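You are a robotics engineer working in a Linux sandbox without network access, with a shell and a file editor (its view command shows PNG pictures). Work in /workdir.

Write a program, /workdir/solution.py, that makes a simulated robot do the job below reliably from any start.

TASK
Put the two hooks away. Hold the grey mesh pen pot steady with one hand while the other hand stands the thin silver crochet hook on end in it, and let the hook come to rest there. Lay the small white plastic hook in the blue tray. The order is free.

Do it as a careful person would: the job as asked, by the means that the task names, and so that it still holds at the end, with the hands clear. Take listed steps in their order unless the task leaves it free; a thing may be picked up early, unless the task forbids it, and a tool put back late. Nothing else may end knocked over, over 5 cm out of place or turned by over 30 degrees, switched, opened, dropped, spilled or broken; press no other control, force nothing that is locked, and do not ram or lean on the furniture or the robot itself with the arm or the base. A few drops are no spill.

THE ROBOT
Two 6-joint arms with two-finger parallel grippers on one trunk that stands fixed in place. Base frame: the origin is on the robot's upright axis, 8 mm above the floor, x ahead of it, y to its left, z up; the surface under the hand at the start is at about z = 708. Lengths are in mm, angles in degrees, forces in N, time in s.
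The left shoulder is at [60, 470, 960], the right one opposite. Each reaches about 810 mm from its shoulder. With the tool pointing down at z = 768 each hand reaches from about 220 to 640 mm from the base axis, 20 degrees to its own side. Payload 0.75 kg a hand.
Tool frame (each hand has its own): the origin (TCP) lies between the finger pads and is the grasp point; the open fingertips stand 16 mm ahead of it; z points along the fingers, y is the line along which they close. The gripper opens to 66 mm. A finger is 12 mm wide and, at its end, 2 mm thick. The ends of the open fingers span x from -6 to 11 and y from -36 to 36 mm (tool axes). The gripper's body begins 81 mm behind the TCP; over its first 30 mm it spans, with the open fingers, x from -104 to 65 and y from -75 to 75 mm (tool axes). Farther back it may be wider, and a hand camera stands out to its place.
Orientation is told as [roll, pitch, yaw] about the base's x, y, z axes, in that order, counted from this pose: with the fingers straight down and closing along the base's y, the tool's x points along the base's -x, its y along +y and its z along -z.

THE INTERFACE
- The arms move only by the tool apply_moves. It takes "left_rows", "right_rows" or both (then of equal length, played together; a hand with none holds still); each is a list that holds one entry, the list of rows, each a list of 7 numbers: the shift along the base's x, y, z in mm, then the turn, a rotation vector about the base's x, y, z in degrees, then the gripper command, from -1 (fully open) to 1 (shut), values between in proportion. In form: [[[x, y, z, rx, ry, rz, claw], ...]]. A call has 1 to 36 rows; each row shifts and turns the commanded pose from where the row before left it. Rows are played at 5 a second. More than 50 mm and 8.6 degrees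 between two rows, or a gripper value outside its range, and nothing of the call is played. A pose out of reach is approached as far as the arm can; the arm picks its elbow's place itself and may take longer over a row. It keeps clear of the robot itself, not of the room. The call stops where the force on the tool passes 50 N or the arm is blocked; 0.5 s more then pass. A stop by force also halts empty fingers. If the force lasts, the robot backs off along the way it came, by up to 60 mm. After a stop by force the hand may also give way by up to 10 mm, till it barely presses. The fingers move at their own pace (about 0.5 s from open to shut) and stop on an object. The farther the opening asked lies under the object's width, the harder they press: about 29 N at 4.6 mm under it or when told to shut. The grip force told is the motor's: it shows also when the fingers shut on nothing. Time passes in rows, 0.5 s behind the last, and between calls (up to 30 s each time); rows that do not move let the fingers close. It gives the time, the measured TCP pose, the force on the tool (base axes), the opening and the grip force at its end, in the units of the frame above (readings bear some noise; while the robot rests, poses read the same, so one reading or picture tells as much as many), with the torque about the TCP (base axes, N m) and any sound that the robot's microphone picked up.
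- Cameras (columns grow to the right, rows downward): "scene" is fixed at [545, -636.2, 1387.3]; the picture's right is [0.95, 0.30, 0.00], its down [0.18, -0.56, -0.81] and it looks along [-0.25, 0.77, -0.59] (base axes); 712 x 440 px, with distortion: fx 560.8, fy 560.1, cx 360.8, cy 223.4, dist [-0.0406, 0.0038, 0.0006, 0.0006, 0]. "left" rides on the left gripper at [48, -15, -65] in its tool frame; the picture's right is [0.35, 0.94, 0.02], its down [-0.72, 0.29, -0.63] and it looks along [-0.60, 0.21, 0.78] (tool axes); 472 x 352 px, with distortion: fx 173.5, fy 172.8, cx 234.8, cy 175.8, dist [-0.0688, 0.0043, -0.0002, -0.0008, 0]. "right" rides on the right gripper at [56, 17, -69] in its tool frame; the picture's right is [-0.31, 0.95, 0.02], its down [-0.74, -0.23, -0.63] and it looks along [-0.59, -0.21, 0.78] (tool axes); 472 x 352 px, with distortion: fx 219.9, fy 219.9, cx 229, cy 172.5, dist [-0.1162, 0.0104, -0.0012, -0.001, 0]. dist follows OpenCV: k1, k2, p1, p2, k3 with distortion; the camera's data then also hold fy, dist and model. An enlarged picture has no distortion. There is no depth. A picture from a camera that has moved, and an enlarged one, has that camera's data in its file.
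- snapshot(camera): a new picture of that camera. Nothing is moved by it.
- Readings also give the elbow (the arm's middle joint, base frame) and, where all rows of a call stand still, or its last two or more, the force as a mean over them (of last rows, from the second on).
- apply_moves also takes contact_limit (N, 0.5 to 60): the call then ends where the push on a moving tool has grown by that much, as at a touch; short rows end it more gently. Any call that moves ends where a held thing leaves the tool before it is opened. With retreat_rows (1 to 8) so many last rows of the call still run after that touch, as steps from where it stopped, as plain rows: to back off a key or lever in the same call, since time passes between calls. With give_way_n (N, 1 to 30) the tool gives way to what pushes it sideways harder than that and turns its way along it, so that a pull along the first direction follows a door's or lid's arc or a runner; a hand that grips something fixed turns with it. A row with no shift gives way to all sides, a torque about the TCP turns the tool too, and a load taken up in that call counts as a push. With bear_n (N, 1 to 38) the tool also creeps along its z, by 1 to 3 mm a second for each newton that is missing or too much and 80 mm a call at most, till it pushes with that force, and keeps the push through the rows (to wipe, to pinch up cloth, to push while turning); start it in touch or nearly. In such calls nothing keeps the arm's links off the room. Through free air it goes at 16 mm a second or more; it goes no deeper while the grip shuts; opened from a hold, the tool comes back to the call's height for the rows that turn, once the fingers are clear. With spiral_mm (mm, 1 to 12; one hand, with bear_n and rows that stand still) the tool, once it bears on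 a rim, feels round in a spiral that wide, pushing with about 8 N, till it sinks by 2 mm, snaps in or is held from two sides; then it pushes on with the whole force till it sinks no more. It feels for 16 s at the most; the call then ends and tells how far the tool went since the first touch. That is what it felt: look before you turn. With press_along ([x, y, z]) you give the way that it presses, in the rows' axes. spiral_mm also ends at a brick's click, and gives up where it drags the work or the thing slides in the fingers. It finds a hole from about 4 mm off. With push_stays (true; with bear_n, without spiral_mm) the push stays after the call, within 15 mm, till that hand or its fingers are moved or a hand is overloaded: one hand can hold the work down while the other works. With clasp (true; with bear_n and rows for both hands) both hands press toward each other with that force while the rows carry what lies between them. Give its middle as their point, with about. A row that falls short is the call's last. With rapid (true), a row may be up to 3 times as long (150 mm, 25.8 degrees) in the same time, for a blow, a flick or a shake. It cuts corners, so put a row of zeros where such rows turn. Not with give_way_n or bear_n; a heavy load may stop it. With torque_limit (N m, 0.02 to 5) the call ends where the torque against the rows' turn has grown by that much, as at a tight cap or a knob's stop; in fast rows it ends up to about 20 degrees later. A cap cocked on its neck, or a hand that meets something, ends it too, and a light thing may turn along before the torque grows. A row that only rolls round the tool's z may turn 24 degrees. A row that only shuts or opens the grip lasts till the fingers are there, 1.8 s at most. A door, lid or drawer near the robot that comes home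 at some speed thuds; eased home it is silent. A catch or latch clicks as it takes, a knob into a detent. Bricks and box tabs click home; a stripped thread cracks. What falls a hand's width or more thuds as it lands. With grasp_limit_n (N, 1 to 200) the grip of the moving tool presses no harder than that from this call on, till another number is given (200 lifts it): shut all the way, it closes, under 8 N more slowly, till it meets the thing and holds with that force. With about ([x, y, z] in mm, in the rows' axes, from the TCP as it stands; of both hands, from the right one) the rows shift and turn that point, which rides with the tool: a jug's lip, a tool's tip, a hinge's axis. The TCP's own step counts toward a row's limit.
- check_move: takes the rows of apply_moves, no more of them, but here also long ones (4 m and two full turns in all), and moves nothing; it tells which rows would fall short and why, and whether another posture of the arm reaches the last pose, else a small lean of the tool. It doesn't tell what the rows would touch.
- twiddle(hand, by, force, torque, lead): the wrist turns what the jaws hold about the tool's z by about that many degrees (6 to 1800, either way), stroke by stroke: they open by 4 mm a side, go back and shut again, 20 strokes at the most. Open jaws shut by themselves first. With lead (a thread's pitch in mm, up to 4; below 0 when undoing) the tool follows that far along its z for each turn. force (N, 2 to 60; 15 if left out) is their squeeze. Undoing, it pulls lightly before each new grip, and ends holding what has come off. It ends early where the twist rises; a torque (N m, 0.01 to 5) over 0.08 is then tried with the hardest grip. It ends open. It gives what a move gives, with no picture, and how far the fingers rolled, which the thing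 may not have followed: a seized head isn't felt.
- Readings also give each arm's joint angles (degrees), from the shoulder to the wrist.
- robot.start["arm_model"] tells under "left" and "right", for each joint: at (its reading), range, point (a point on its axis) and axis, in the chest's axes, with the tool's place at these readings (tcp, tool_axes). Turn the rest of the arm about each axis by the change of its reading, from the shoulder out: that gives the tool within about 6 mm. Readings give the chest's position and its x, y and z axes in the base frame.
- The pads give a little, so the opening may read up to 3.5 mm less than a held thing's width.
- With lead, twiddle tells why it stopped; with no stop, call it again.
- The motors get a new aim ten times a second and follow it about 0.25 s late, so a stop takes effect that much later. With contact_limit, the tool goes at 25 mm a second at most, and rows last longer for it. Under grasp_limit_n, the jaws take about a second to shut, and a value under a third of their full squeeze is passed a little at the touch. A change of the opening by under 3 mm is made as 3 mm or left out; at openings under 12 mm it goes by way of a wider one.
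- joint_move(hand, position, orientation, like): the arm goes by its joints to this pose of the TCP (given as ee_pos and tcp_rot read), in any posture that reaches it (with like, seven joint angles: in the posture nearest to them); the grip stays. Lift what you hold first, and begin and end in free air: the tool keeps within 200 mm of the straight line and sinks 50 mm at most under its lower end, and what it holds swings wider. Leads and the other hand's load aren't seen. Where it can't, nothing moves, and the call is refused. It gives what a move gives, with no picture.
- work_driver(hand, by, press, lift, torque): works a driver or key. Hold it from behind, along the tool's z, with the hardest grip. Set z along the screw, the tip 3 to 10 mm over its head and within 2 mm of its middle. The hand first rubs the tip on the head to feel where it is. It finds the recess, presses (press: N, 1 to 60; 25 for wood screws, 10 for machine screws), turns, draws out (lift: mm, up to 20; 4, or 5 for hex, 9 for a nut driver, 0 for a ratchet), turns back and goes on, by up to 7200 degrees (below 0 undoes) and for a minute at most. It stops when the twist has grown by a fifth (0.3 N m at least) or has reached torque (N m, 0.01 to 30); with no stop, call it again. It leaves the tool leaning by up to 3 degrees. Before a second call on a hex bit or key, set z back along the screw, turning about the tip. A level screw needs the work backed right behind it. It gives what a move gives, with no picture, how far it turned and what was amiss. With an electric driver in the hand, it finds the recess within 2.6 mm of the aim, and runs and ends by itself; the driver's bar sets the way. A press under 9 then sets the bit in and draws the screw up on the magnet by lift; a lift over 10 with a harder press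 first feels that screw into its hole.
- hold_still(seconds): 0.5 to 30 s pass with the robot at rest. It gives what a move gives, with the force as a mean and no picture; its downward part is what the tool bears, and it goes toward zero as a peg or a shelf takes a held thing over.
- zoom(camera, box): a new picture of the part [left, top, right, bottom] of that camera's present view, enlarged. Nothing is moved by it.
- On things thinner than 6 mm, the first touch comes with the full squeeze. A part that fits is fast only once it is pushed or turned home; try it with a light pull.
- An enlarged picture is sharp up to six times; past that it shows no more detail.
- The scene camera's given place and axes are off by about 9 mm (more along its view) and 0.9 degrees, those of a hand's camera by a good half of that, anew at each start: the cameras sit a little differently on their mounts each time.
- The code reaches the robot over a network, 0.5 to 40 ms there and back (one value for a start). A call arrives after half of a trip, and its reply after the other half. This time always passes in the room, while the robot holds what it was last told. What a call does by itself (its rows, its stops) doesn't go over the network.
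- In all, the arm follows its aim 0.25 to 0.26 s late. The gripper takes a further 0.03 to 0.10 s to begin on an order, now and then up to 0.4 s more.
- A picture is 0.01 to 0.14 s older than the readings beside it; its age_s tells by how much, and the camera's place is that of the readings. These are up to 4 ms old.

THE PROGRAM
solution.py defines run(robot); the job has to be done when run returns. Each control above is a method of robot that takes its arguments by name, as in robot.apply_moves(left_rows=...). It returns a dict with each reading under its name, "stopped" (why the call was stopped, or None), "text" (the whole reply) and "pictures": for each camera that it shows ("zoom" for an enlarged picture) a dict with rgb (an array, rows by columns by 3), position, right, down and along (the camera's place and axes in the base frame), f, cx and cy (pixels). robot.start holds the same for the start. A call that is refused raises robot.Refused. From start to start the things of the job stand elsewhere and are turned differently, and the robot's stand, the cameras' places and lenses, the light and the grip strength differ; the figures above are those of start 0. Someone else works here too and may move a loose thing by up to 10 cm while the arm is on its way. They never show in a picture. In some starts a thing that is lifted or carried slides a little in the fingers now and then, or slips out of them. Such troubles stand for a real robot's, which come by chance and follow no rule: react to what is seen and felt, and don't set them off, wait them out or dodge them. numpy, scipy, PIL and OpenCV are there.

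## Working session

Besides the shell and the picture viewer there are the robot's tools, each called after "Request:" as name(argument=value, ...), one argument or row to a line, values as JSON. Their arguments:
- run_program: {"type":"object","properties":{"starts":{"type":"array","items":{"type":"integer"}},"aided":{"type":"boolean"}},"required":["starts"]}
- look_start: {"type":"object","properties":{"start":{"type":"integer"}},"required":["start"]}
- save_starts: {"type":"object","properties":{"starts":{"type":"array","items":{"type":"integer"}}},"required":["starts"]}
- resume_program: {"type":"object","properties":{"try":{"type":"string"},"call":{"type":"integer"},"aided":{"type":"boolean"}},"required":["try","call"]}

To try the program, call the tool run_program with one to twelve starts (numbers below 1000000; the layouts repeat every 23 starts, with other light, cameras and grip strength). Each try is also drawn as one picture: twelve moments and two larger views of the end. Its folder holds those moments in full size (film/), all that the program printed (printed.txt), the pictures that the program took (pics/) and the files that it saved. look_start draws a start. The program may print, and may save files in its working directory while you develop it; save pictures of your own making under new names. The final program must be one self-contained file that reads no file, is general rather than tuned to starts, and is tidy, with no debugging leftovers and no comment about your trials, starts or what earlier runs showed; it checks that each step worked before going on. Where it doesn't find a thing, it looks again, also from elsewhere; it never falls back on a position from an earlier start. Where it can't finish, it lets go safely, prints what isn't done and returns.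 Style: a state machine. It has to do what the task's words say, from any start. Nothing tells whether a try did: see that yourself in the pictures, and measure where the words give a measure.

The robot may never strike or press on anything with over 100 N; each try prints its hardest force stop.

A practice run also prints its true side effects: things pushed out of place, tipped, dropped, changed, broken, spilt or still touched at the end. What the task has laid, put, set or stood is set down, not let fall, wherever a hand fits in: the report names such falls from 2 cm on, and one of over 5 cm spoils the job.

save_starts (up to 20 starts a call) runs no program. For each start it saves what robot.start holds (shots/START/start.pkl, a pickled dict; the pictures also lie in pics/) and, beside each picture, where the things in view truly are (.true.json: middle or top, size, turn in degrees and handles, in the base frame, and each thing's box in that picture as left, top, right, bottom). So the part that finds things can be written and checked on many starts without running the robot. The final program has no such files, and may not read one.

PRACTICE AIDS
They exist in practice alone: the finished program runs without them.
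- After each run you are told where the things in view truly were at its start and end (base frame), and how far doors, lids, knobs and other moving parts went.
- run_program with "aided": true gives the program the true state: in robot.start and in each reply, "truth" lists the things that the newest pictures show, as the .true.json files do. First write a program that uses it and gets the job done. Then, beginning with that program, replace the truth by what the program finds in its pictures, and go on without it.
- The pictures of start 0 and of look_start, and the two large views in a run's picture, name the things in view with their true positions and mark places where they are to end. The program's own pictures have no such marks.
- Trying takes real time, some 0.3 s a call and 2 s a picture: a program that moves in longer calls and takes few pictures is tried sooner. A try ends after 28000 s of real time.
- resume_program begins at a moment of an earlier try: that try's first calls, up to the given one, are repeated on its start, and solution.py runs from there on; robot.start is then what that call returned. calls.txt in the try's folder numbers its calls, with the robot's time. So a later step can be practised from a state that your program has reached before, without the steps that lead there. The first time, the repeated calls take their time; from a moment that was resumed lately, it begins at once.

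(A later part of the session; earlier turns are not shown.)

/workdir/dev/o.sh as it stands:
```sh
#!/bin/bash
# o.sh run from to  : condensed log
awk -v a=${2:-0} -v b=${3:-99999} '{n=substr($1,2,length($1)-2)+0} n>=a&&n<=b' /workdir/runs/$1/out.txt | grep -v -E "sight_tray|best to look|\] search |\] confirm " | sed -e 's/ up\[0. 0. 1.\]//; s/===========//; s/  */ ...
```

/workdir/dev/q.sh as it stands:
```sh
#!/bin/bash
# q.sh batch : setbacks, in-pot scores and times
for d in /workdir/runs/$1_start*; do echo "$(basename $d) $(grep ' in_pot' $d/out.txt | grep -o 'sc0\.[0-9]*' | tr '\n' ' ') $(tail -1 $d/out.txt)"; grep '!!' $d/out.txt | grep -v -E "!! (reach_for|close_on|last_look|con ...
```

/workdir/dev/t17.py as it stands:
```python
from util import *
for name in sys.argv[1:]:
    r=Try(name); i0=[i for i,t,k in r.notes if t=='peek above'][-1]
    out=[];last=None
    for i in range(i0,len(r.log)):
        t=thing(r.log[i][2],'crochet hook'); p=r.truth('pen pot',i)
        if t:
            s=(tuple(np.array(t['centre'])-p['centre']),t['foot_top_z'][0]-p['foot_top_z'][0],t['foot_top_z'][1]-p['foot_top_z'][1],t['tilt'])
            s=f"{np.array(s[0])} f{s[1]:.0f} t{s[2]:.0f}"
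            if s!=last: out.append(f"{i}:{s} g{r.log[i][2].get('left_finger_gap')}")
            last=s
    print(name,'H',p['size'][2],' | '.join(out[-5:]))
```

Request:
run_program(
  starts=[22,11,12,13,14,15,16,18],
  aided=true,
)

```text
start 22: the program did not end by itself; ended at 242 s after 150 calls; force stops 0; side effects: pot is still touched; picture: runs/015_start22/film.png
truly, at the start (base frame, mm): pen pot middle [626.0, 269.0, 866.0], turned 75.0 degrees; crochet hook middle [403.0, 573.0, 817.0], turned -2.0 degrees; white printed hook middle [355.0, 481.0, 830.0], turned -153.0 degrees; blue parts tray top [541.0, 416.0, 817.0], turned -79.0 degrees; blue parts tray middle [541.0, 416.0, 828.0], turned 11.0 degrees; kitchen scale tare button middle [634.0, 505.0, 835.0], slid to -0.0 (shut 0.0, open 2.0); press plug middle [694.0, 373.0, 859.0], turned 7.0 degrees
truly, at the end (base frame, mm): pen pot middle [470.0, 70.0, 866.0], turned 58.0 degrees; crochet hook middle [403.0, 573.0, 817.0], turned -2.0 degrees; pot top [470.0, 70.0, 819.0], turned 58.0 degrees; white printed hook middle [540.0, 414.0, 834.0], turned -153.0 degrees; blue parts tray top [541.0, 416.0, 817.0], turned -79.0 degrees; blue parts tray middle [541.0, 416.0, 828.0], turned 11.0 degrees; kitchen scale tare button middle [634.0, 505.0, 835.0], slid to -0.0 (shut 0.0, open 2.0); brass insert middle [710.0, -27.0, 838.0], slid to 0.0 (shut 0.0, open 6.0); blue mounting block middle [710.0, -27.0, 825.0], turned 7.0 degrees; dryer start key middle [730.0, -86.0, 859.0], slid to -0.0 (shut 0.0, open 2.0); press handle middle [777.0, 88.0, 966.0], slid to -0.0 (shut 0.0, open 47.0); insert press middle [764.0, 108.0, 928.0], turned 7.0 degrees; kitchen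 scale middle [718.0, 574.0, 824.0], turned -83.0 degrees; plate cleaner bottle middle [631.0, 748.0, 934.0], turned -112.0 degrees; press plug middle [694.0, 373.0, 859.0], turned 7.0 degrees; press cord middle [716.0, 266.0, 835.0]
truly, parts that move: kitchen scale tare button slides from 0 (shut) to 2 (open) mm: -0 at the start, -0 to -0 on the way, -0 at the end; press handle slides from 0 (shut) to 47 (open) mm: -0 at the start, -0 to -0 on the way, -0 at the end; plate cleaner bottle trigger turns from 0 (shut) to 20 (open) degrees: -0 at the start, -0 to -0 on the way, -0 at the end; press heater switch turns from -12 (shut) to 12 (open) degrees: -12 at the start, -12 to -12 on the way, -12 at the end; dryer start key slides from 0 (shut) to 2 (open) mm: -0 at the start, -0 to -0 on the way, -0 at the end; dryer lid turns from 0 (shut) to 100 (open) degrees: -0 at the start, -0 to -0 on the way, -0 at the end; brass insert slides from 0 (shut) to 6 (open) mm: 0 at the start, 0 to 0 on the way, 0 at the end

start 11: the program ran to its end; ended at 266 s after 168 calls; force stops 0; side effects: none; picture: runs/015_start11/film.png
truly, at the start (base frame, mm): pen pot middle [501.0, 23.0, 833.0], turned -105.0 degrees; crochet hook middle [520.0, 278.0, 787.0], turned -150.0 degrees; pot top [501.0, 23.0, 789.0], turned -105.0 degrees; white printed hook middle [405.0, 188.0, 799.0], turned -31.0 degrees; blue parts tray top [525.0, 125.0, 788.0], turned -97.0 degrees; blue parts tray middle [525.0, 125.0, 798.0], turned -7.0 degrees; press heater switch middle [615.0, -111.0, 819.0], turned to -12.0 degrees (shut -12.0, open 12.0); press plug middle [656.0, 86.0, 828.0], turned -5.0 degrees; press cord middle [655.0, -20.0, 805.0]; press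 handle middle [677.0, -199.0, 931.0], slid to -0.0 (shut 0.0, open 46.0); kitchen scale tare button middle [626.0, 222.0, 804.0], slid to -0.0 (shut 0.0, open 2.0); insert press middle [669.0, -178.0, 895.0], turned -5.0 degrees; plate cleaner bottle trigger middle [674.0, 472.0, 969.0], turned to -0.0 degrees (shut 0.0, open 20.0); blue mounting block middle [591.0, -294.0, 795.0], turned -5.0 degrees; plate cleaner bottle middle [643.0, 476.0, 900.0], turned 173.0 degrees
truly, at the end (base frame, mm): pen pot middle [505.0, 20.0, 833.0], turned -111.0 degrees; crochet hook middle [506.0, 19.0, 837.0], turned 62.0 degrees; pot top [505.0, 20.0, 789.0], turned -111.0 degrees; white printed hook middle [524.0, 123.0, 803.0], turned -32.0 degrees; blue parts tray top [525.0, 125.0, 788.0], turned -97.0 degrees; dryer heat dial middle [586.0, -486.0, 838.0], turned to 0.0 degrees (shut 0.0, open 90.0); blue parts tray middle [525.0, 125.0, 798.0], turned -7.0 degrees; blue mounting block middle [591.0, -294.0, 795.0], turned -5.0 degrees
truly, parts that move: press heater switch turns from -12 (shut) to 12 (open) degrees: -12 at the start, -12 to -12 on the way, -12 at the end; press handle slides from 0 (shut) to 46 (open) mm: -0 at the start, -0 to -0 on the way, -0 at the end; kitchen scale tare button slides from 0 (shut) to 2 (open) mm: -0 at the start, -0 to -0 on the way, -0 at the end; plate cleaner bottle trigger turns from 0 (shut) to 20 (open) degrees: -0 at the start, -0 to -0 on the way, -0 at the end; dryer start key slides from 0 (shut) to 2 (open) mm: -0 at the start, -0 to -0 on the way, -0 at the end; dryer lid turns from 0 (shut) to 100 (open) degrees: -0 at the start, -0 to -0 on the way, -0 at the end; dryer heat dial turns from 0 (shut) to 90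 (open) degrees: 0 at the start, 0 to 0 on the way, 0 at the end

start 12: the program did not end by itself; ended at 155 s after 84 calls; force stops 0; side effects: none; picture: runs/015_start12/film.png
truly, at the start (base frame, mm): pen pot middle [271.0, -46.0, 781.0], turned 92.0 degrees; crochet hook middle [316.0, 422.0, 733.0], turned 169.0 degrees; pot top [271.0, -46.0, 734.0], turned 92.0 degrees; white printed hook middle [228.0, 166.0, 746.0], turned -62.0 degrees; blue parts tray top [367.0, 265.0, 733.0], turned -97.0 degrees; plate cleaner bottle trigger middle [483.0, 483.0, 905.0], turned to -0.0 degrees (shut 0.0, open 20.0); plate cleaner bottle middle [454.0, 490.0, 839.0], turned 166.0 degrees; press heater switch middle [464.0, -47.0, 763.0], turned to -12.0 degrees (shut -12.0, open 12.0); press plug middle [501.0, 140.0, 771.0], turned -5.0 degrees; press cord middle [501.0, 40.0, 750.0]; blue parts tray middle [367.0, 265.0, 744.0], turned -7.0 degrees; press handle middle [522.0, -130.0, 869.0], slid to -0.0 (shut 0.0, open 43.0); kitchen scale tare button middle [472.0, 269.0, 749.0], slid to -0.0 (shut 0.0, open 2.0); lid middle [598.0, 464.0, 767.0], turned -118.0 degrees; insert press middle [514.0, -109.0, 835.0], turned -5.0 degrees; bed glue pot middle [598.0, 464.0, 750.0], turned -118.0 degrees
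truly, at the end (base frame, mm): pen pot middle [271.0, -46.0, 781.0], turned 92.0 degrees; crochet hook middle [316.0, 422.0, 733.0], turned 169.0 degrees; pot top [271.0, -46.0, 734.0], turned 92.0 degrees; white printed hook middle [255.0, 82.0, 746.0], turned -59.0 degrees; blue parts tray top [367.0, 265.0, 733.0], turned -97.0 degrees; press heater switch middle [464.0, -47.0, 763.0], turned to -12.0 degrees (shut -12.0, open 12.0); blue parts tray middle [367.0, 265.0, 744.0], turned -7.0 degrees; press plug middle [501.0, 140.0, 771.0], turned -5.0 degrees; press cord middle [501.0, 40.0, 750.0]; dryer start key middle [449.0, -276.0, 771.0], slid to -0.0 (shut 0.0, open 1.0); kitchen scale tare button middle [472.0, 269.0, 749.0], slid to -0.0 (shut 0.0, open 2.0); press handle middle [522.0, -130.0, 869.0], slid to -0.0 (shut 0.0, open 43.0); insert press middle [514.0, -109.0, 835.0], turned -5.0 degrees; blue mounting block middle [442.0, -220.0, 740.0], turned -5.0 degrees; dryer plug middle [588.0, 133.0, 771.0], turned -5.0 degrees; spool dryer middle [526.0, -354.0, 767.0], turned -5.0 degrees
truly, parts that move: plate cleaner bottle trigger turns from 0 (shut) to 20 (open) degrees: -0 at the start, -0 to -0 on the way, -0 at the end; press heater switch turns from -12 (shut) to 12 (open) degrees: -12 at the start, -12 to -12 on the way, -12 at the end; press handle slides from 0 (shut) to 43 (open) mm: -0 at the start, -0 to -0 on the way, -0 at the end; kitchen scale tare button slides from 0 (shut) to 2 (open) mm: -0 at the start, -0 to -0 on the way, -0 at the end; dryer start key slides from 0 (shut) to 1 (open) mm: -0 at the start, -0 to -0 on the way, -0 at the end; dryer heat dial turns from 0 (shut) to 90 (open) degrees: 0 at the start, 0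 to 0 on the way, 0 at the end; dryer lid turns from 0 (shut) to 100 (open) degrees: -0 at the start, -0 to -0 on the way, -0 at the end; light strip switch turns from -12 (shut) to 12 (open) degrees: 12 at the start, 12 to 12 on the way, 12 at the end

start 13: the program ran to its end; ended at 264 s after 166 calls; force stops 0; side effects: none; picture: runs/015_start13/film.png
truly, at the start (base frame, mm): pen pot middle [474.0, -14.0, 862.0], turned 85.0 degrees; crochet hook middle [350.0, 365.0, 811.0], turned 139.0 degrees; pot top [474.0, -14.0, 813.0], turned 85.0 degrees; white printed hook middle [266.0, 181.0, 825.0], turned -23.0 degrees; blue parts tray top [417.0, 186.0, 811.0], turned 168.0 degrees; press heater switch middle [572.0, -59.0, 844.0], turned to -12.0 degrees (shut -12.0, open 12.0); blue parts tray middle [417.0, 186.0, 822.0], turned -102.0 degrees; press cord middle [597.0, 41.0, 829.0]; press handle middle [649.0, -138.0, 959.0], slid to -0.0 (shut 0.0, open 47.0); plate cleaner bottle trigger middle [535.0, 561.0, 999.0], turned to -0.0 degrees (shut 0.0, open 20.0); kitchen scale tare button middle [535.0, 264.0, 828.0], slid to -0.0 (shut 0.0, open 2.0); plate cleaner bottle middle [520.0, 532.0, 927.0], turned -117.0 degrees; press plug middle [581.0, 148.0, 853.0], turned 4.0 degrees; insert press middle [637.0, -118.0, 922.0], turned 4.0 degrees; brass insert middle [578.0, -249.0, 832.0], slid to 0.0 (shut 0.0, open 5.0); blue mounting block middle [578.0, -249.0, 819.0], turned 4.0 degrees
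truly, at the end (base frame, mm): pen pot middle [472.0, -18.0, 862.0], turned 87.0 degrees; crochet hook middle [499.0, -21.0, 877.0], turned 5.0 degrees; pot top [472.0, -18.0, 813.0], turned 87.0 degrees; white printed hook middle [417.0, 186.0, 829.0], turned -22.0 degrees; blue parts tray top [417.0, 186.0, 811.0], turned 168.0 degrees; blue parts tray middle [417.0, 186.0, 822.0], turned -102.0 degrees; brass insert middle [578.0, -249.0, 832.0], slid to 0.0 (shut 0.0, open 5.0); dryer start key middle [595.0, -309.0, 853.0], slid to -0.0 (shut 0.0, open 2.0); blue mounting block middle [578.0, -249.0, 819.0], turned 4.0 degrees; dryer heat dial middle [605.0, -446.0, 863.0], turned to 0.0 degrees (shut 0.0, open 90.0); press handle middle [649.0, -138.0, 959.0], slid to -0.0 (shut 0.0, open 47.0); press heater switch middle [572.0, -59.0, 844.0], turned to -12.0 degrees (shut -12.0, open 12.0); kitchen scale tare button middle [535.0, 264.0, 828.0], slid to -0.0 (shut 0.0, open 2.0); plate cleaner bottle middle [520.0, 532.0, 927.0], turned -117.0 degrees; plate cleaner bottle trigger middle [535.0, 561.0, 999.0], turned to -0.0 degrees (shut 0.0, open 20.0); insert press middle [637.0, -118.0, 922.0], turned 4.0 degrees
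truly, parts that move: press heater switch turns from -12 (shut) to 12 (open) degrees: -12 at the start, -12 to -12 on the way, -12 at the end; press handle slides from 0 (shut) to 47 (open) mm: -0 at the start, -0 to -0 on the way, -0 at the end; plate cleaner bottle trigger turns from 0 (shut) to 20 (open) degrees: -0 at the start, -0 to -0 on the way, -0 at the end; kitchen scale tare button slides from 0 (shut) to 2 (open) mm: -0 at the start, -0 to -0 on the way, -0 at the end; brass insert slides from 0 (shut) to 5 (open) mm: 0 at the start, 0 to 0 on the way, 0 at the end; dryer start key slides from 0 (shut) to 2 (open) mm: -0 at the start, -0 to -0 on the way, -0 at the end; dryer heat dial turns from 0 (shut) to 90 (open) degrees: 0 at the start, 0 to 0 on the way, 0 at the end

start 14: the program ran to its end; ended at 270 s after 168 calls; force stops 0; side effects: none; picture: runs/015_start14/film.png
truly, at the start (base frame, mm): pen pot middle [462.0, -26.0, 856.0], turned 111.0 degrees; crochet hook middle [432.0, 442.0, 808.0], turned -107.0 degrees; pot top [462.0, -26.0, 809.0], turned 111.0 degrees; white printed hook middle [342.0, 319.0, 821.0], turned -178.0 degrees; blue parts tray top [520.0, 177.0, 808.0], turned 20.0 degrees; blue parts tray middle [520.0, 177.0, 820.0], turned 110.0 degrees; plate cleaner bottle trigger middle [583.0, 501.0, 994.0], turned to -0.0 degrees (shut 0.0, open 20.0); press heater switch middle [647.0, -35.0, 841.0], turned to -12.0 degrees (shut -12.0, open 12.0); plate cleaner bottle middle [554.0, 516.0, 923.0], turned 152.0 degrees; press cord middle [670.0, 64.0, 826.0]; press plug middle [651.0, 171.0, 849.0], turned 5.0 degrees; kitchen scale tare button middle [591.0, 298.0, 825.0], slid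 to -0.0 (shut 0.0, open 2.0); press handle middle [725.0, -112.0, 955.0], slid to -0.0 (shut 0.0, open 47.0); insert press middle [713.0, -92.0, 918.0], turned 5.0 degrees; blue mounting block middle [657.0, -224.0, 816.0], turned 5.0 degrees; kitchen scale middle [679.0, 359.0, 815.0], turned -88.0 degrees
truly, at the end (base frame, mm): pen pot middle [460.0, -29.0, 856.0], turned 112.0 degrees; crochet hook middle [487.0, -31.0, 871.0], turned -5.0 degrees; pot top [460.0, -29.0, 809.0], turned 112.0 degrees; white printed hook middle [517.0, 176.0, 825.0], turned 166.0 degrees; blue parts tray top [520.0, 177.0, 808.0], turned 20.0 degrees; blue parts tray middle [520.0, 177.0, 820.0], turned 110.0 degrees; plate cleaner bottle middle [554.0, 516.0, 923.0], turned 152.0 degrees; plate cleaner bottle trigger middle [583.0, 501.0, 994.0], turned to -0.0 degrees (shut 0.0, open 20.0); kitchen scale tare button middle [591.0, 298.0, 825.0], slid to -0.0 (shut 0.0, open 2.0)
truly, parts that move: plate cleaner bottle trigger turns from 0 (shut) to 20 (open) degrees: -0 at the start, -0 to -0 on the way, -0 at the end; press heater switch turns from -12 (shut) to 12 (open) degrees: -12 at the start, -12 to -12 on the way, -12 at the end; kitchen scale tare button slides from 0 (shut) to 2 (open) mm: -0 at the start, -0 to -0 on the way, -0 at the end; press handle slides from 0 (shut) to 47 (open) mm: -0 at the start, -0 to -0 on the way, -0 at the end; dryer start key slides from 0 (shut) to 2 (open) mm: -0 at the start, -0 to -0 on the way, -0 at the end; brass insert slides from 0 (shut) to 5 (open) mm: 0 at the start, 0 to 0 on the way, 0 at the end

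start 15: the program ran to its end; ended at 316 s after 199 calls; force stops 0; side effects: none; picture: runs/015_start15/film.png
truly, at the start (base frame, mm): pen pot middle [396.0, 74.0, 777.0], turned 70.0 degrees; crochet hook middle [324.0, 347.0, 731.0], turned -81.0 degrees; pot top [396.0, 74.0, 733.0], turned 70.0 degrees; white printed hook middle [321.0, 238.0, 744.0], turned -17.0 degrees; blue parts tray top [423.0, 244.0, 733.0], turned -101.0 degrees; plate cleaner bottle trigger middle [484.0, 589.0, 904.0], turned to -0.0 degrees (shut 0.0, open 20.0); plate cleaner bottle middle [454.0, 587.0, 838.0], turned -178.0 degrees; press heater switch middle [522.0, 47.0, 762.0], turned to -12.0 degrees (shut -12.0, open 12.0); press handle middle [590.0, -29.0, 867.0], slid to -0.0 (shut 0.0, open 43.0); kitchen scale tare button middle [485.0, 365.0, 747.0], slid to -0.0 (shut 0.0, open 2.0); blue mounting block middle [466.0, -129.0, 739.0], turned -2.0 degrees; blue parts tray middle [423.0, 244.0, 743.0], turned -11.0 degrees; press cord middle [549.0, 138.0, 748.0]; insert press middle [579.0, -9.0, 833.0], turned 2.0 degrees; press plug middle [538.0, 237.0, 770.0], turned 2.0 degrees; kitchen scale middle [575.0, 406.0, 738.0], turned -98.0 degrees
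truly, at the end (base frame, mm): pen pot middle [391.0, 67.0, 777.0], turned 78.0 degrees; crochet hook middle [415.0, 77.0, 791.0], turned -177.0 degrees; pot top [391.0, 67.0, 733.0], turned 78.0 degrees; white printed hook middle [422.0, 244.0, 749.0], turned -18.0 degrees; blue parts tray top [423.0, 244.0, 733.0], turned -101.0 degrees; blue parts tray middle [423.0, 244.0, 743.0], turned -11.0 degrees; kitchen scale tare button middle [485.0, 365.0, 747.0], slid to -0.0 (shut 0.0, open 2.0); plate cleaner bottle middle [454.0, 587.0, 838.0], turned -178.0 degrees; plate cleaner bottle trigger middle [484.0, 589.0, 904.0], turned to -0.0 degrees (shut 0.0, open 20.0); dryer heat dial middle [537.0, -309.0, 779.0], turned to 0.0 degrees (shut 0.0, open 90.0); press plug middle [538.0, 237.0, 770.0], turned 2.0 degrees; blue mounting block middle [466.0, -129.0, 739.0], turned -2.0 degrees; kitchen scale middle [575.0, 406.0, 738.0], turned -98.0 degrees; light strip switch middle [599.0, -423.0, 783.0], turned to 12.0 degrees (shut -12.0, open 12.0)
truly, parts that move: plate cleaner bottle trigger turns from 0 (shut) to 20 (open) degrees: -0 at the start, -0 to -0 on the way, -0 at the end; press heater switch turns from -12 (shut) to 12 (open) degrees: -12 at the start, -12 to -12 on the way, -12 at the end; press handle slides from 0 (shut) to 43 (open) mm: -0 at the start, -0 to -0 on the way, -0 at the end; kitchen scale tare button slides from 0 (shut) to 2 (open) mm: -0 at the start, -0 to -0 on the way, -0 at the end; dryer heat dial turns from 0 (shut) to 90 (open) degrees: 0 at the start, 0 to 0 on the way, 0 at the end; dryer lid turns from 0 (shut) to 100 (open) degrees: -0 at the start, -0 to -0 on the way, -0 at the end; brass insert slides from 0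 (shut) to 5 (open) mm: 0 at the start, 0 to 0 on the way, 0 at the end; dryer start key slides from 0 (shut) to 1 (open) mm: -0 at the start, -0 to -0 on the way, -0 at the end

start 16: the program ran to its end; ended at 253 s after 157 calls; force stops 0; side effects: none; picture: runs/015_start16/film.png
truly, at the start (base frame, mm): pen pot middle [356.0, 51.0, 780.0], turned -81.0 degrees; crochet hook middle [314.0, 427.0, 732.0], turned -177.0 degrees; pot top [356.0, 51.0, 734.0], turned -81.0 degrees; white printed hook middle [225.0, 303.0, 745.0], turned 92.0 degrees; blue parts tray top [362.0, 259.0, 733.0], turned -179.0 degrees; press heater switch middle [484.0, 16.0, 762.0], turned to -12.0 degrees (shut -12.0, open 12.0); plate cleaner bottle trigger middle [484.0, 538.0, 902.0], turned to -0.0 degrees (shut 0.0, open 20.0); press handle middle [545.0, -63.0, 866.0], slid to -0.0 (shut 0.0, open 43.0); press cord middle [517.0, 103.0, 749.0]; blue parts tray middle [362.0, 259.0, 743.0], turned -89.0 degrees; blue mounting block middle [429.0, -153.0, 739.0], turned 10.0 degrees; press plug middle [514.0, 201.0, 770.0], turned -3.0 degrees; insert press middle [537.0, -44.0, 832.0], turned -3.0 degrees; plate cleaner bottle middle [458.0, 552.0, 837.0], turned 152.0 degrees; dryer start key middle [479.0, -211.0, 770.0], slid to -0.0 (shut 0.0, open 1.0); kitchen scale tare button middle [493.0, 312.0, 748.0], slid to -0.0 (shut 0.0, open 2.0)
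truly, at the end (base frame, mm): pen pot middle [358.0, 47.0, 780.0], turned -81.0 degrees; crochet hook middle [377.0, 44.0, 792.0], turned -140.0 degrees; pot top [358.0, 47.0, 734.0], turned -81.0 degrees; white printed hook middle [363.0, 258.0, 749.0], turned 32.0 degrees; blue parts tray top [362.0, 259.0, 733.0], turned -179.0 degrees; blue parts tray middle [362.0, 259.0, 743.0], turned -89.0 degrees; dryer heat dial middle [473.0, -335.0, 780.0], turned to 0.0 degrees (shut 0.0, open 90.0); plate cleaner bottle trigger middle [484.0, 538.0, 902.0], turned to -0.0 degrees (shut 0.0, open 20.0); dryer start key middle [479.0, -211.0, 770.0], slid to -0.0 (shut 0.0, open 1.0); kitchen scale tare button middle [493.0, 312.0, 748.0], slid to -0.0 (shut 0.0, open 2.0); blue mounting block middle [429.0, -153.0, 739.0], turned 10.0 degrees; plate cleaner bottle middle [458.0, 552.0, 837.0], turned 152.0 degrees; press plug middle [514.0, 201.0, 770.0], turned -3.0 degrees; light strip switch middle [527.0, -452.0, 783.0], turned to 12.0 degrees (shut -12.0, open 12.0); spool dryer middle [558.0, -284.0, 766.0], turned -3.0 degrees; heat key middle [524.0, -476.0, 781.0], slid to -0.0 (shut 0.0, open 1.0)
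truly, parts that move: press heater switch turns from -12 (shut) to 12 (open) degrees: -12 at the start, -12 to -12 on the way, -12 at the end; plate cleaner bottle trigger turns from 0 (shut) to 20 (open) degrees: -0 at the start, -0 to -0 on the way, -0 at the end; press handle slides from 0 (shut) to 43 (open) mm: -0 at the start, -0 to -0 on the way, -0 at the end; dryer start key slides from 0 (shut) to 1 (open) mm: -0 at the start, -0 to -0 on the way, -0 at the end; kitchen scale tare button slides from 0 (shut) to 2 (open) mm: -0 at the start, -0 to -0 on the way, -0 at the end; dryer lid turns from 0 (shut) to 100 (open) degrees: -0 at the start, -0 to -0 on the way, -0 at the end; brass insert slides from 0 (shut) to 5 (open) mm: 0 at the start, 0 to 0 on the way, 0 at the end; dryer heat dial turns from 0 (shut) to 90 (open) degrees: 0 at the start, 0 to 0 on the way, 0 at the end

start 18: the program ran to its end; ended at 243 s after 159 calls; force stops 0; side effects: none; picture: runs/015_start18/film.png
truly, at the start (base frame, mm): pen pot middle [241.0, 41.0, 769.0], turned 117.0 degrees; crochet hook middle [377.0, 397.0, 727.0], turned 85.0 degrees; pot top [241.0, 41.0, 728.0], turned 117.0 degrees; white printed hook middle [372.0, 279.0, 738.0], turned -165.0 degrees; blue parts tray top [387.0, 144.0, 727.0], turned 109.0 degrees; dryer heat dial middle [487.0, -371.0, 775.0], turned to 0.0 degrees (shut 0.0, open 90.0); light strip switch middle [542.0, -489.0, 779.0], turned to 12.0 degrees (shut -12.0, open 12.0); heat key middle [540.0, -513.0, 776.0], slid to -0.0 (shut 0.0, open 1.0); model dial middle [563.0, -505.0, 785.0], turned to 0.0 degrees (shut 0.0, open 90.0); plate cleaner bottle trigger middle [509.0, 498.0, 899.0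], turned to -0.0 degrees (shut 0.0, open 20.0); stop key middle [538.0, -562.0, 776.0], slid to -0.0 (shut 0.0, open 1.0); filament guide tube middle [701.0, -446.0, 933.0]; printer power switch middle [563.0, -582.0, 779.0], turned to 12.0 degrees (shut -12.0, open 12.0); grey phone stand middle [676.0, -521.0, 842.0], turned -2.0 degrees; dryer lid middle [598.0, -315.0, 801.0], turned to -0.0 degrees (shut 0.0, open 100.0); plate cleaner bottle middle [480.0, 506.0, 833.0], turned 165.0 degrees
truly, at the end (base frame, mm): pen pot middle [242.0, 37.0, 769.0], turned 117.0 degrees; crochet hook middle [256.0, 51.0, 781.0], turned 140.0 degrees; pot top [242.0, 37.0, 728.0], turned 117.0 degrees; white printed hook middle [386.0, 143.0, 742.0], turned 165.0 degrees; blue parts tray top [387.0, 144.0, 727.0], turned 109.0 degrees; blue parts tray middle [387.0, 144.0, 737.0], turned -161.0 degrees; brass insert middle [421.0, -171.0, 746.0], slid to 0.0 (shut 0.0, open 5.0); dryer heat dial middle [487.0, -371.0, 775.0], turned to 0.0 degrees (shut 0.0, open 90.0); kitchen scale tare button middle [472.0, 302.0, 743.0], slid to -0.0 (shut 0.0, open 2.0); blue mounting block middle [421.0, -171.0, 734.0], turned 44.0 degrees; dryer start key middle [491.0, -246.0, 765.0], slid to -0.0 (shut 0.0, open 1.0); plate cleaner bottle trigger middle [509.0, 498.0, 899.0], turned to -0.0 degrees (shut 0.0, open 20.0); plate cleaner bottle middle [480.0, 506.0, 833.0], turned 165.0 degrees; press plug middle [523.0, 171.0, 765.0], turned -2.0 degrees; spool dryer middle [572.0, -319.0, 761.0], turned -2.0 degrees; light strip switch middle [542.0, -489.0, 779.0], turned to 12.0 degrees (shut -12.0, open 12.0)
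truly, parts that move: dryer heat dial turns from 0 (shut) to 90 (open) degrees: 0 at the start, 0 to 0 on the way, 0 at the end; light strip switch turns from -12 (shut) to 12 (open) degrees: 12 at the start, 12 to 12 on the way, 12 at the end; heat key slides from 0 (shut) to 1 (open) mm: -0 at the start, -0 to -0 on the way, -0 at the end; model dial turns from 0 (shut) to 90 (open) degrees: 0 at the start, 0 to 0 on the way, 0 at the end; plate cleaner bottle trigger turns from 0 (shut) to 20 (open) degrees: -0 at the start, -0 to -0 on the way, -0 at the end; stop key slides from 0 (shut) to 1 (open) mm: -0 at the start, -0 to -0 on the way, -0 at the end; printer power switch turns from -12 (shut) to 12 (open) degrees: 12 at the start, 12 to 12 on the way, 12 at the end; dryer lid turns from 0 (shut) to 100 (open) degrees: -0 at the start, -0 to -0 on the way, -0 at the end
```

```bash
cd /workdir/dev && ./q.sh 015; tail -n 7 ../runs/015_start{22,12}/printed.txt | cut -c1-200; ./o.sh 015_start22 118 151 220 | grep -v examine; python3 t17.py 015_start{11,13,14,15,16,18}
```

```text
015_start11 sc0.25 sc0.63  [168] real 389 cpu 47
015_start12  [83] best to look at the white hook -> <pose [250.7  63.5 902.2] z[ 0.1 -0.2 -1. ] gap66 cost0.7> 
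[68] !! pick_white_hook -> Setback the white hook is no longer under the hand
015_start13 sc0.40 sc0.63  [166] real 371 cpu 50
015_start14 sc0.25 sc0.47  [168] real 370 cpu 54
015_start15 sc0.48 sc0.62  [199] real 425 cpu 51
[123] !! pick_crochet_hook -> Setback the left arm stopped in row 5 (left hand): the held thing left the tool; the commanded pose is now the measured one
015_start16 sc0.19 sc0.73  [157] real 354 cpu 45
015_start18 sc0.33 sc0.43  [159] real 357 cpu 48
015_start22  [148] reach_for left CrochetHook  35 -> <pose [433.  521.8 830.3] z[-0.2  0.3 -1. ] gap24 cost1.5> q[ -0.2  19.7 105.8  17.5  64.3  51.3]
==> ../runs/015_start22/printed.txt <==

==> ../runs/015_start12/printed.txt <==
[120] touch_down True off [ 1.3 -0.3 14.5] steps [-0.1 -0.7] F [-3.9 -2. ]
[123] fetch_pot -> State.SURVEY t=204.4
[127] follow_tray scene -> True [541.6 417.7 813.9] L128.7 err [ 0.6 1.7 -0.1]
[130] survey -> State.CHOOSE t=210.9
[130] choose -> State.HOLD_POT t=210.9
[130] best to grasp the pen pot -> <pose [507.2 49.6 922.3] z[ 0.5 0.5 -0.6] gap28 cost2.4> 
[133] best to grasp the pen pot -> <pose [497.8 48.1 921.1] z[ 0.5 0.5 -0.6] gap28 cost2.6> 
[136] last_look right Pot -> <pen pot [471.4 74.7 862.7] yaw0 s103.5 sc0.72 err [ 2.4 -3.3 -3.3]> 
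[138] reach_for right Pot 35 -> <pose [500.1 46.2 918.1] z[ 0.5 0.5 -0.6] gap28 cost2.6> q[ 51.5 40.6 64.3 -11.4 25.5 14.6]
[140] close_on 7 -> None gap 6.2 at [501.3 43.6 917. ]
[140] hold_pot -> State.PICK_CROCHET_HOOK t=230.0
[140] best to grasp the crochet hook -> <pose [431.5 517.9 830.3] z[-0.1 0.3 -1. ] gap24 cost1.5> 
[143] best to grasp the crochet hook -> <pose [432.9 521.9 830.3] z[-0.1 0.3 -1. ] gap24 cost1.5> 
[146] last_look left CrochetHook -> <crochet hook [403.1 573.7 816.4] yaw120 s103.5 sc0.85 err [ 0.1 0.7 -0.6]> 
[148] reach_for left CrochetHook 35 -> <pose [433. 521.8 830.3] z[-0.2 0.3 -1. ] gap24 cost1.5> q[ -0.2 19.7 105.8 17.5 64.3 51.3]
015_start11 H 97.0 146:[10.  1. 19.] f5 t31 g3.5 | 147:[11.  0. 16.] f3 t28 g3.5 | 148:[11.  0. 15.] f2 t28 g3.5 | 152:[ 1. -1.  5.] f0 t9 g33.6 | 155:[ 1. -1.  4.] f0 t9 g33.6
015_start13 H 107.0 144:[21. -3. 20.] f6 t33 g4.3 | 145:[21. -3. 17.] f3 t31 g4.3 | 146:[21. -3. 17.] f3 t30 g4.3 | 147:[22. -4. 16.] f3 t31 g4.3 | 149:[27. -3. 15.] f3 t29 g34.1
015_start14 H 101.0 146:[24. -1. 19.] f5 t32 g3.9 | 147:[24. -1. 16.] f3 t29 g3.9 | 148:[25. -1. 16.] f3 t29 g3.9 | 149:[25. -2. 16.] f3 t29 g3.9 | 151:[27. -2. 15.] f3 t28 g33.8
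015_start15 H 97.0 177:[23. 10. 18.] f5 t32 g3.7 | 178:[23. 10. 15.] f2 t29 g3.7 | 179:[23. 10. 14.] f0 t28 g3.7 | 180:[23. 10. 14.] f0 t27 g3.7 | 181:[24. 10. 14.] f0 t27 g3.7
015_start16 H 100.0 138:[20. 16. 16.] f2 t30 g3.5 | 139:[20. 15. 16.] f2 t30 g3.5 | 141:[ 9. 15. 18.] f4 t32 g33.5 | 142:[11. 16. 18.] f3 t32 g33.5 | 143:[19. -3. 12.] f2 t23 g33.5
015_start18 H 89.0 139:[21.  7. 15.] f2 t28 g3.2 | 140:[20.  6. 15.] f2 t28 g3.2 | 141:[21.  5. 15.] f2 t27 g3.2 | 143:[18. 11. 12.] f3 t23 g33.6 | 145:[14. 14. 12.] f1 t22 g34.2
```

```bash
cd /workdir; ls -la --time-style=full-iso runs/015_start{22,12} | cut -c24-; tail -n 2 runs/015_start{22,12}/calls.txt | cut -c1-200; free -m; cat /sys/fs/cgroup/memory.max /sys/fs/cgroup/memory.peak /sys/fs/cgroup/memory.events 2>&1 | head -12; cat /sys/fs/cgroup/memory/memory.{limit_in_bytes,max_usage_in_bytes,oom_control} 2>&1 | head; df -h /workdir /tmp | cat
```

```text
nt    4096 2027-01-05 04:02:38.597129421 +0000 .
nt    4096 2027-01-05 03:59:17.957122087 +0000 ..
nt    1562 1970-01-01 00:00:00.000000000 +0000 calls.txt
nt    4096 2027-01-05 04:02:38.517129418 +0000 film
nt 1534954 1970-01-01 00:00:00.000000000 +0000 film.png
nt    3583 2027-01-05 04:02:22.369128827 +0000 out.txt
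nt    4096 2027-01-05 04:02:19.525388695 +0000 pics
nt       0 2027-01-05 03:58:20.514713252 +0000 printed.txt
nt   96992 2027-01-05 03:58:20.007066862 +0000 solution.py



nt    4096 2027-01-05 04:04:37.529133767 +0000 .
nt    4096 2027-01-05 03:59:17.957122087 +0000 ..
nt    3113 1970-01-01 00:00:00.000000000 +0000 calls.txt
nt    4096 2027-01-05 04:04:37.421133763 +0000 film
nt 1518046 1970-01-01 00:00:00.000000000 +0000 film.png
nt    7003 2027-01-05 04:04:08.933132722 +0000 out.txt
nt    4096 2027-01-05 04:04:03.577132526 +0000 pics
nt       0 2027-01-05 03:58:45.065702868 +0000 printed.txt
nt   96992 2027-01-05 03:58:44.747191567 +0000 solution.py
==> runs/015_start22/calls.txt <==
149 241.2 s apply_moves
150 242.0 s apply_moves

==> runs/015_start12/calls.txt <==
83 150.3 s zoom
84 155.1 s apply_moves
               total        used        free      shared  buff/cache   available
Mem:            3983         352        3494          13         358        3631
Swap:              0           0           0
cat: /sys/fs/cgroup/memory.max: No such file or directory
cat: /sys/fs/cgroup/memory.peak: No such file or directory
cat: /sys/fs/cgroup/memory.events: No such file or directory
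9223372036854771712
4012097536
oom_kill_disable 0
under_oom 0
oom_kill 0
Filesystem      Size  Used Avail Use% Mounted on
/dev/vda        252G  3.0G   79G   4% /
/dev/vda        252G  3.0G   79G   4% /
```

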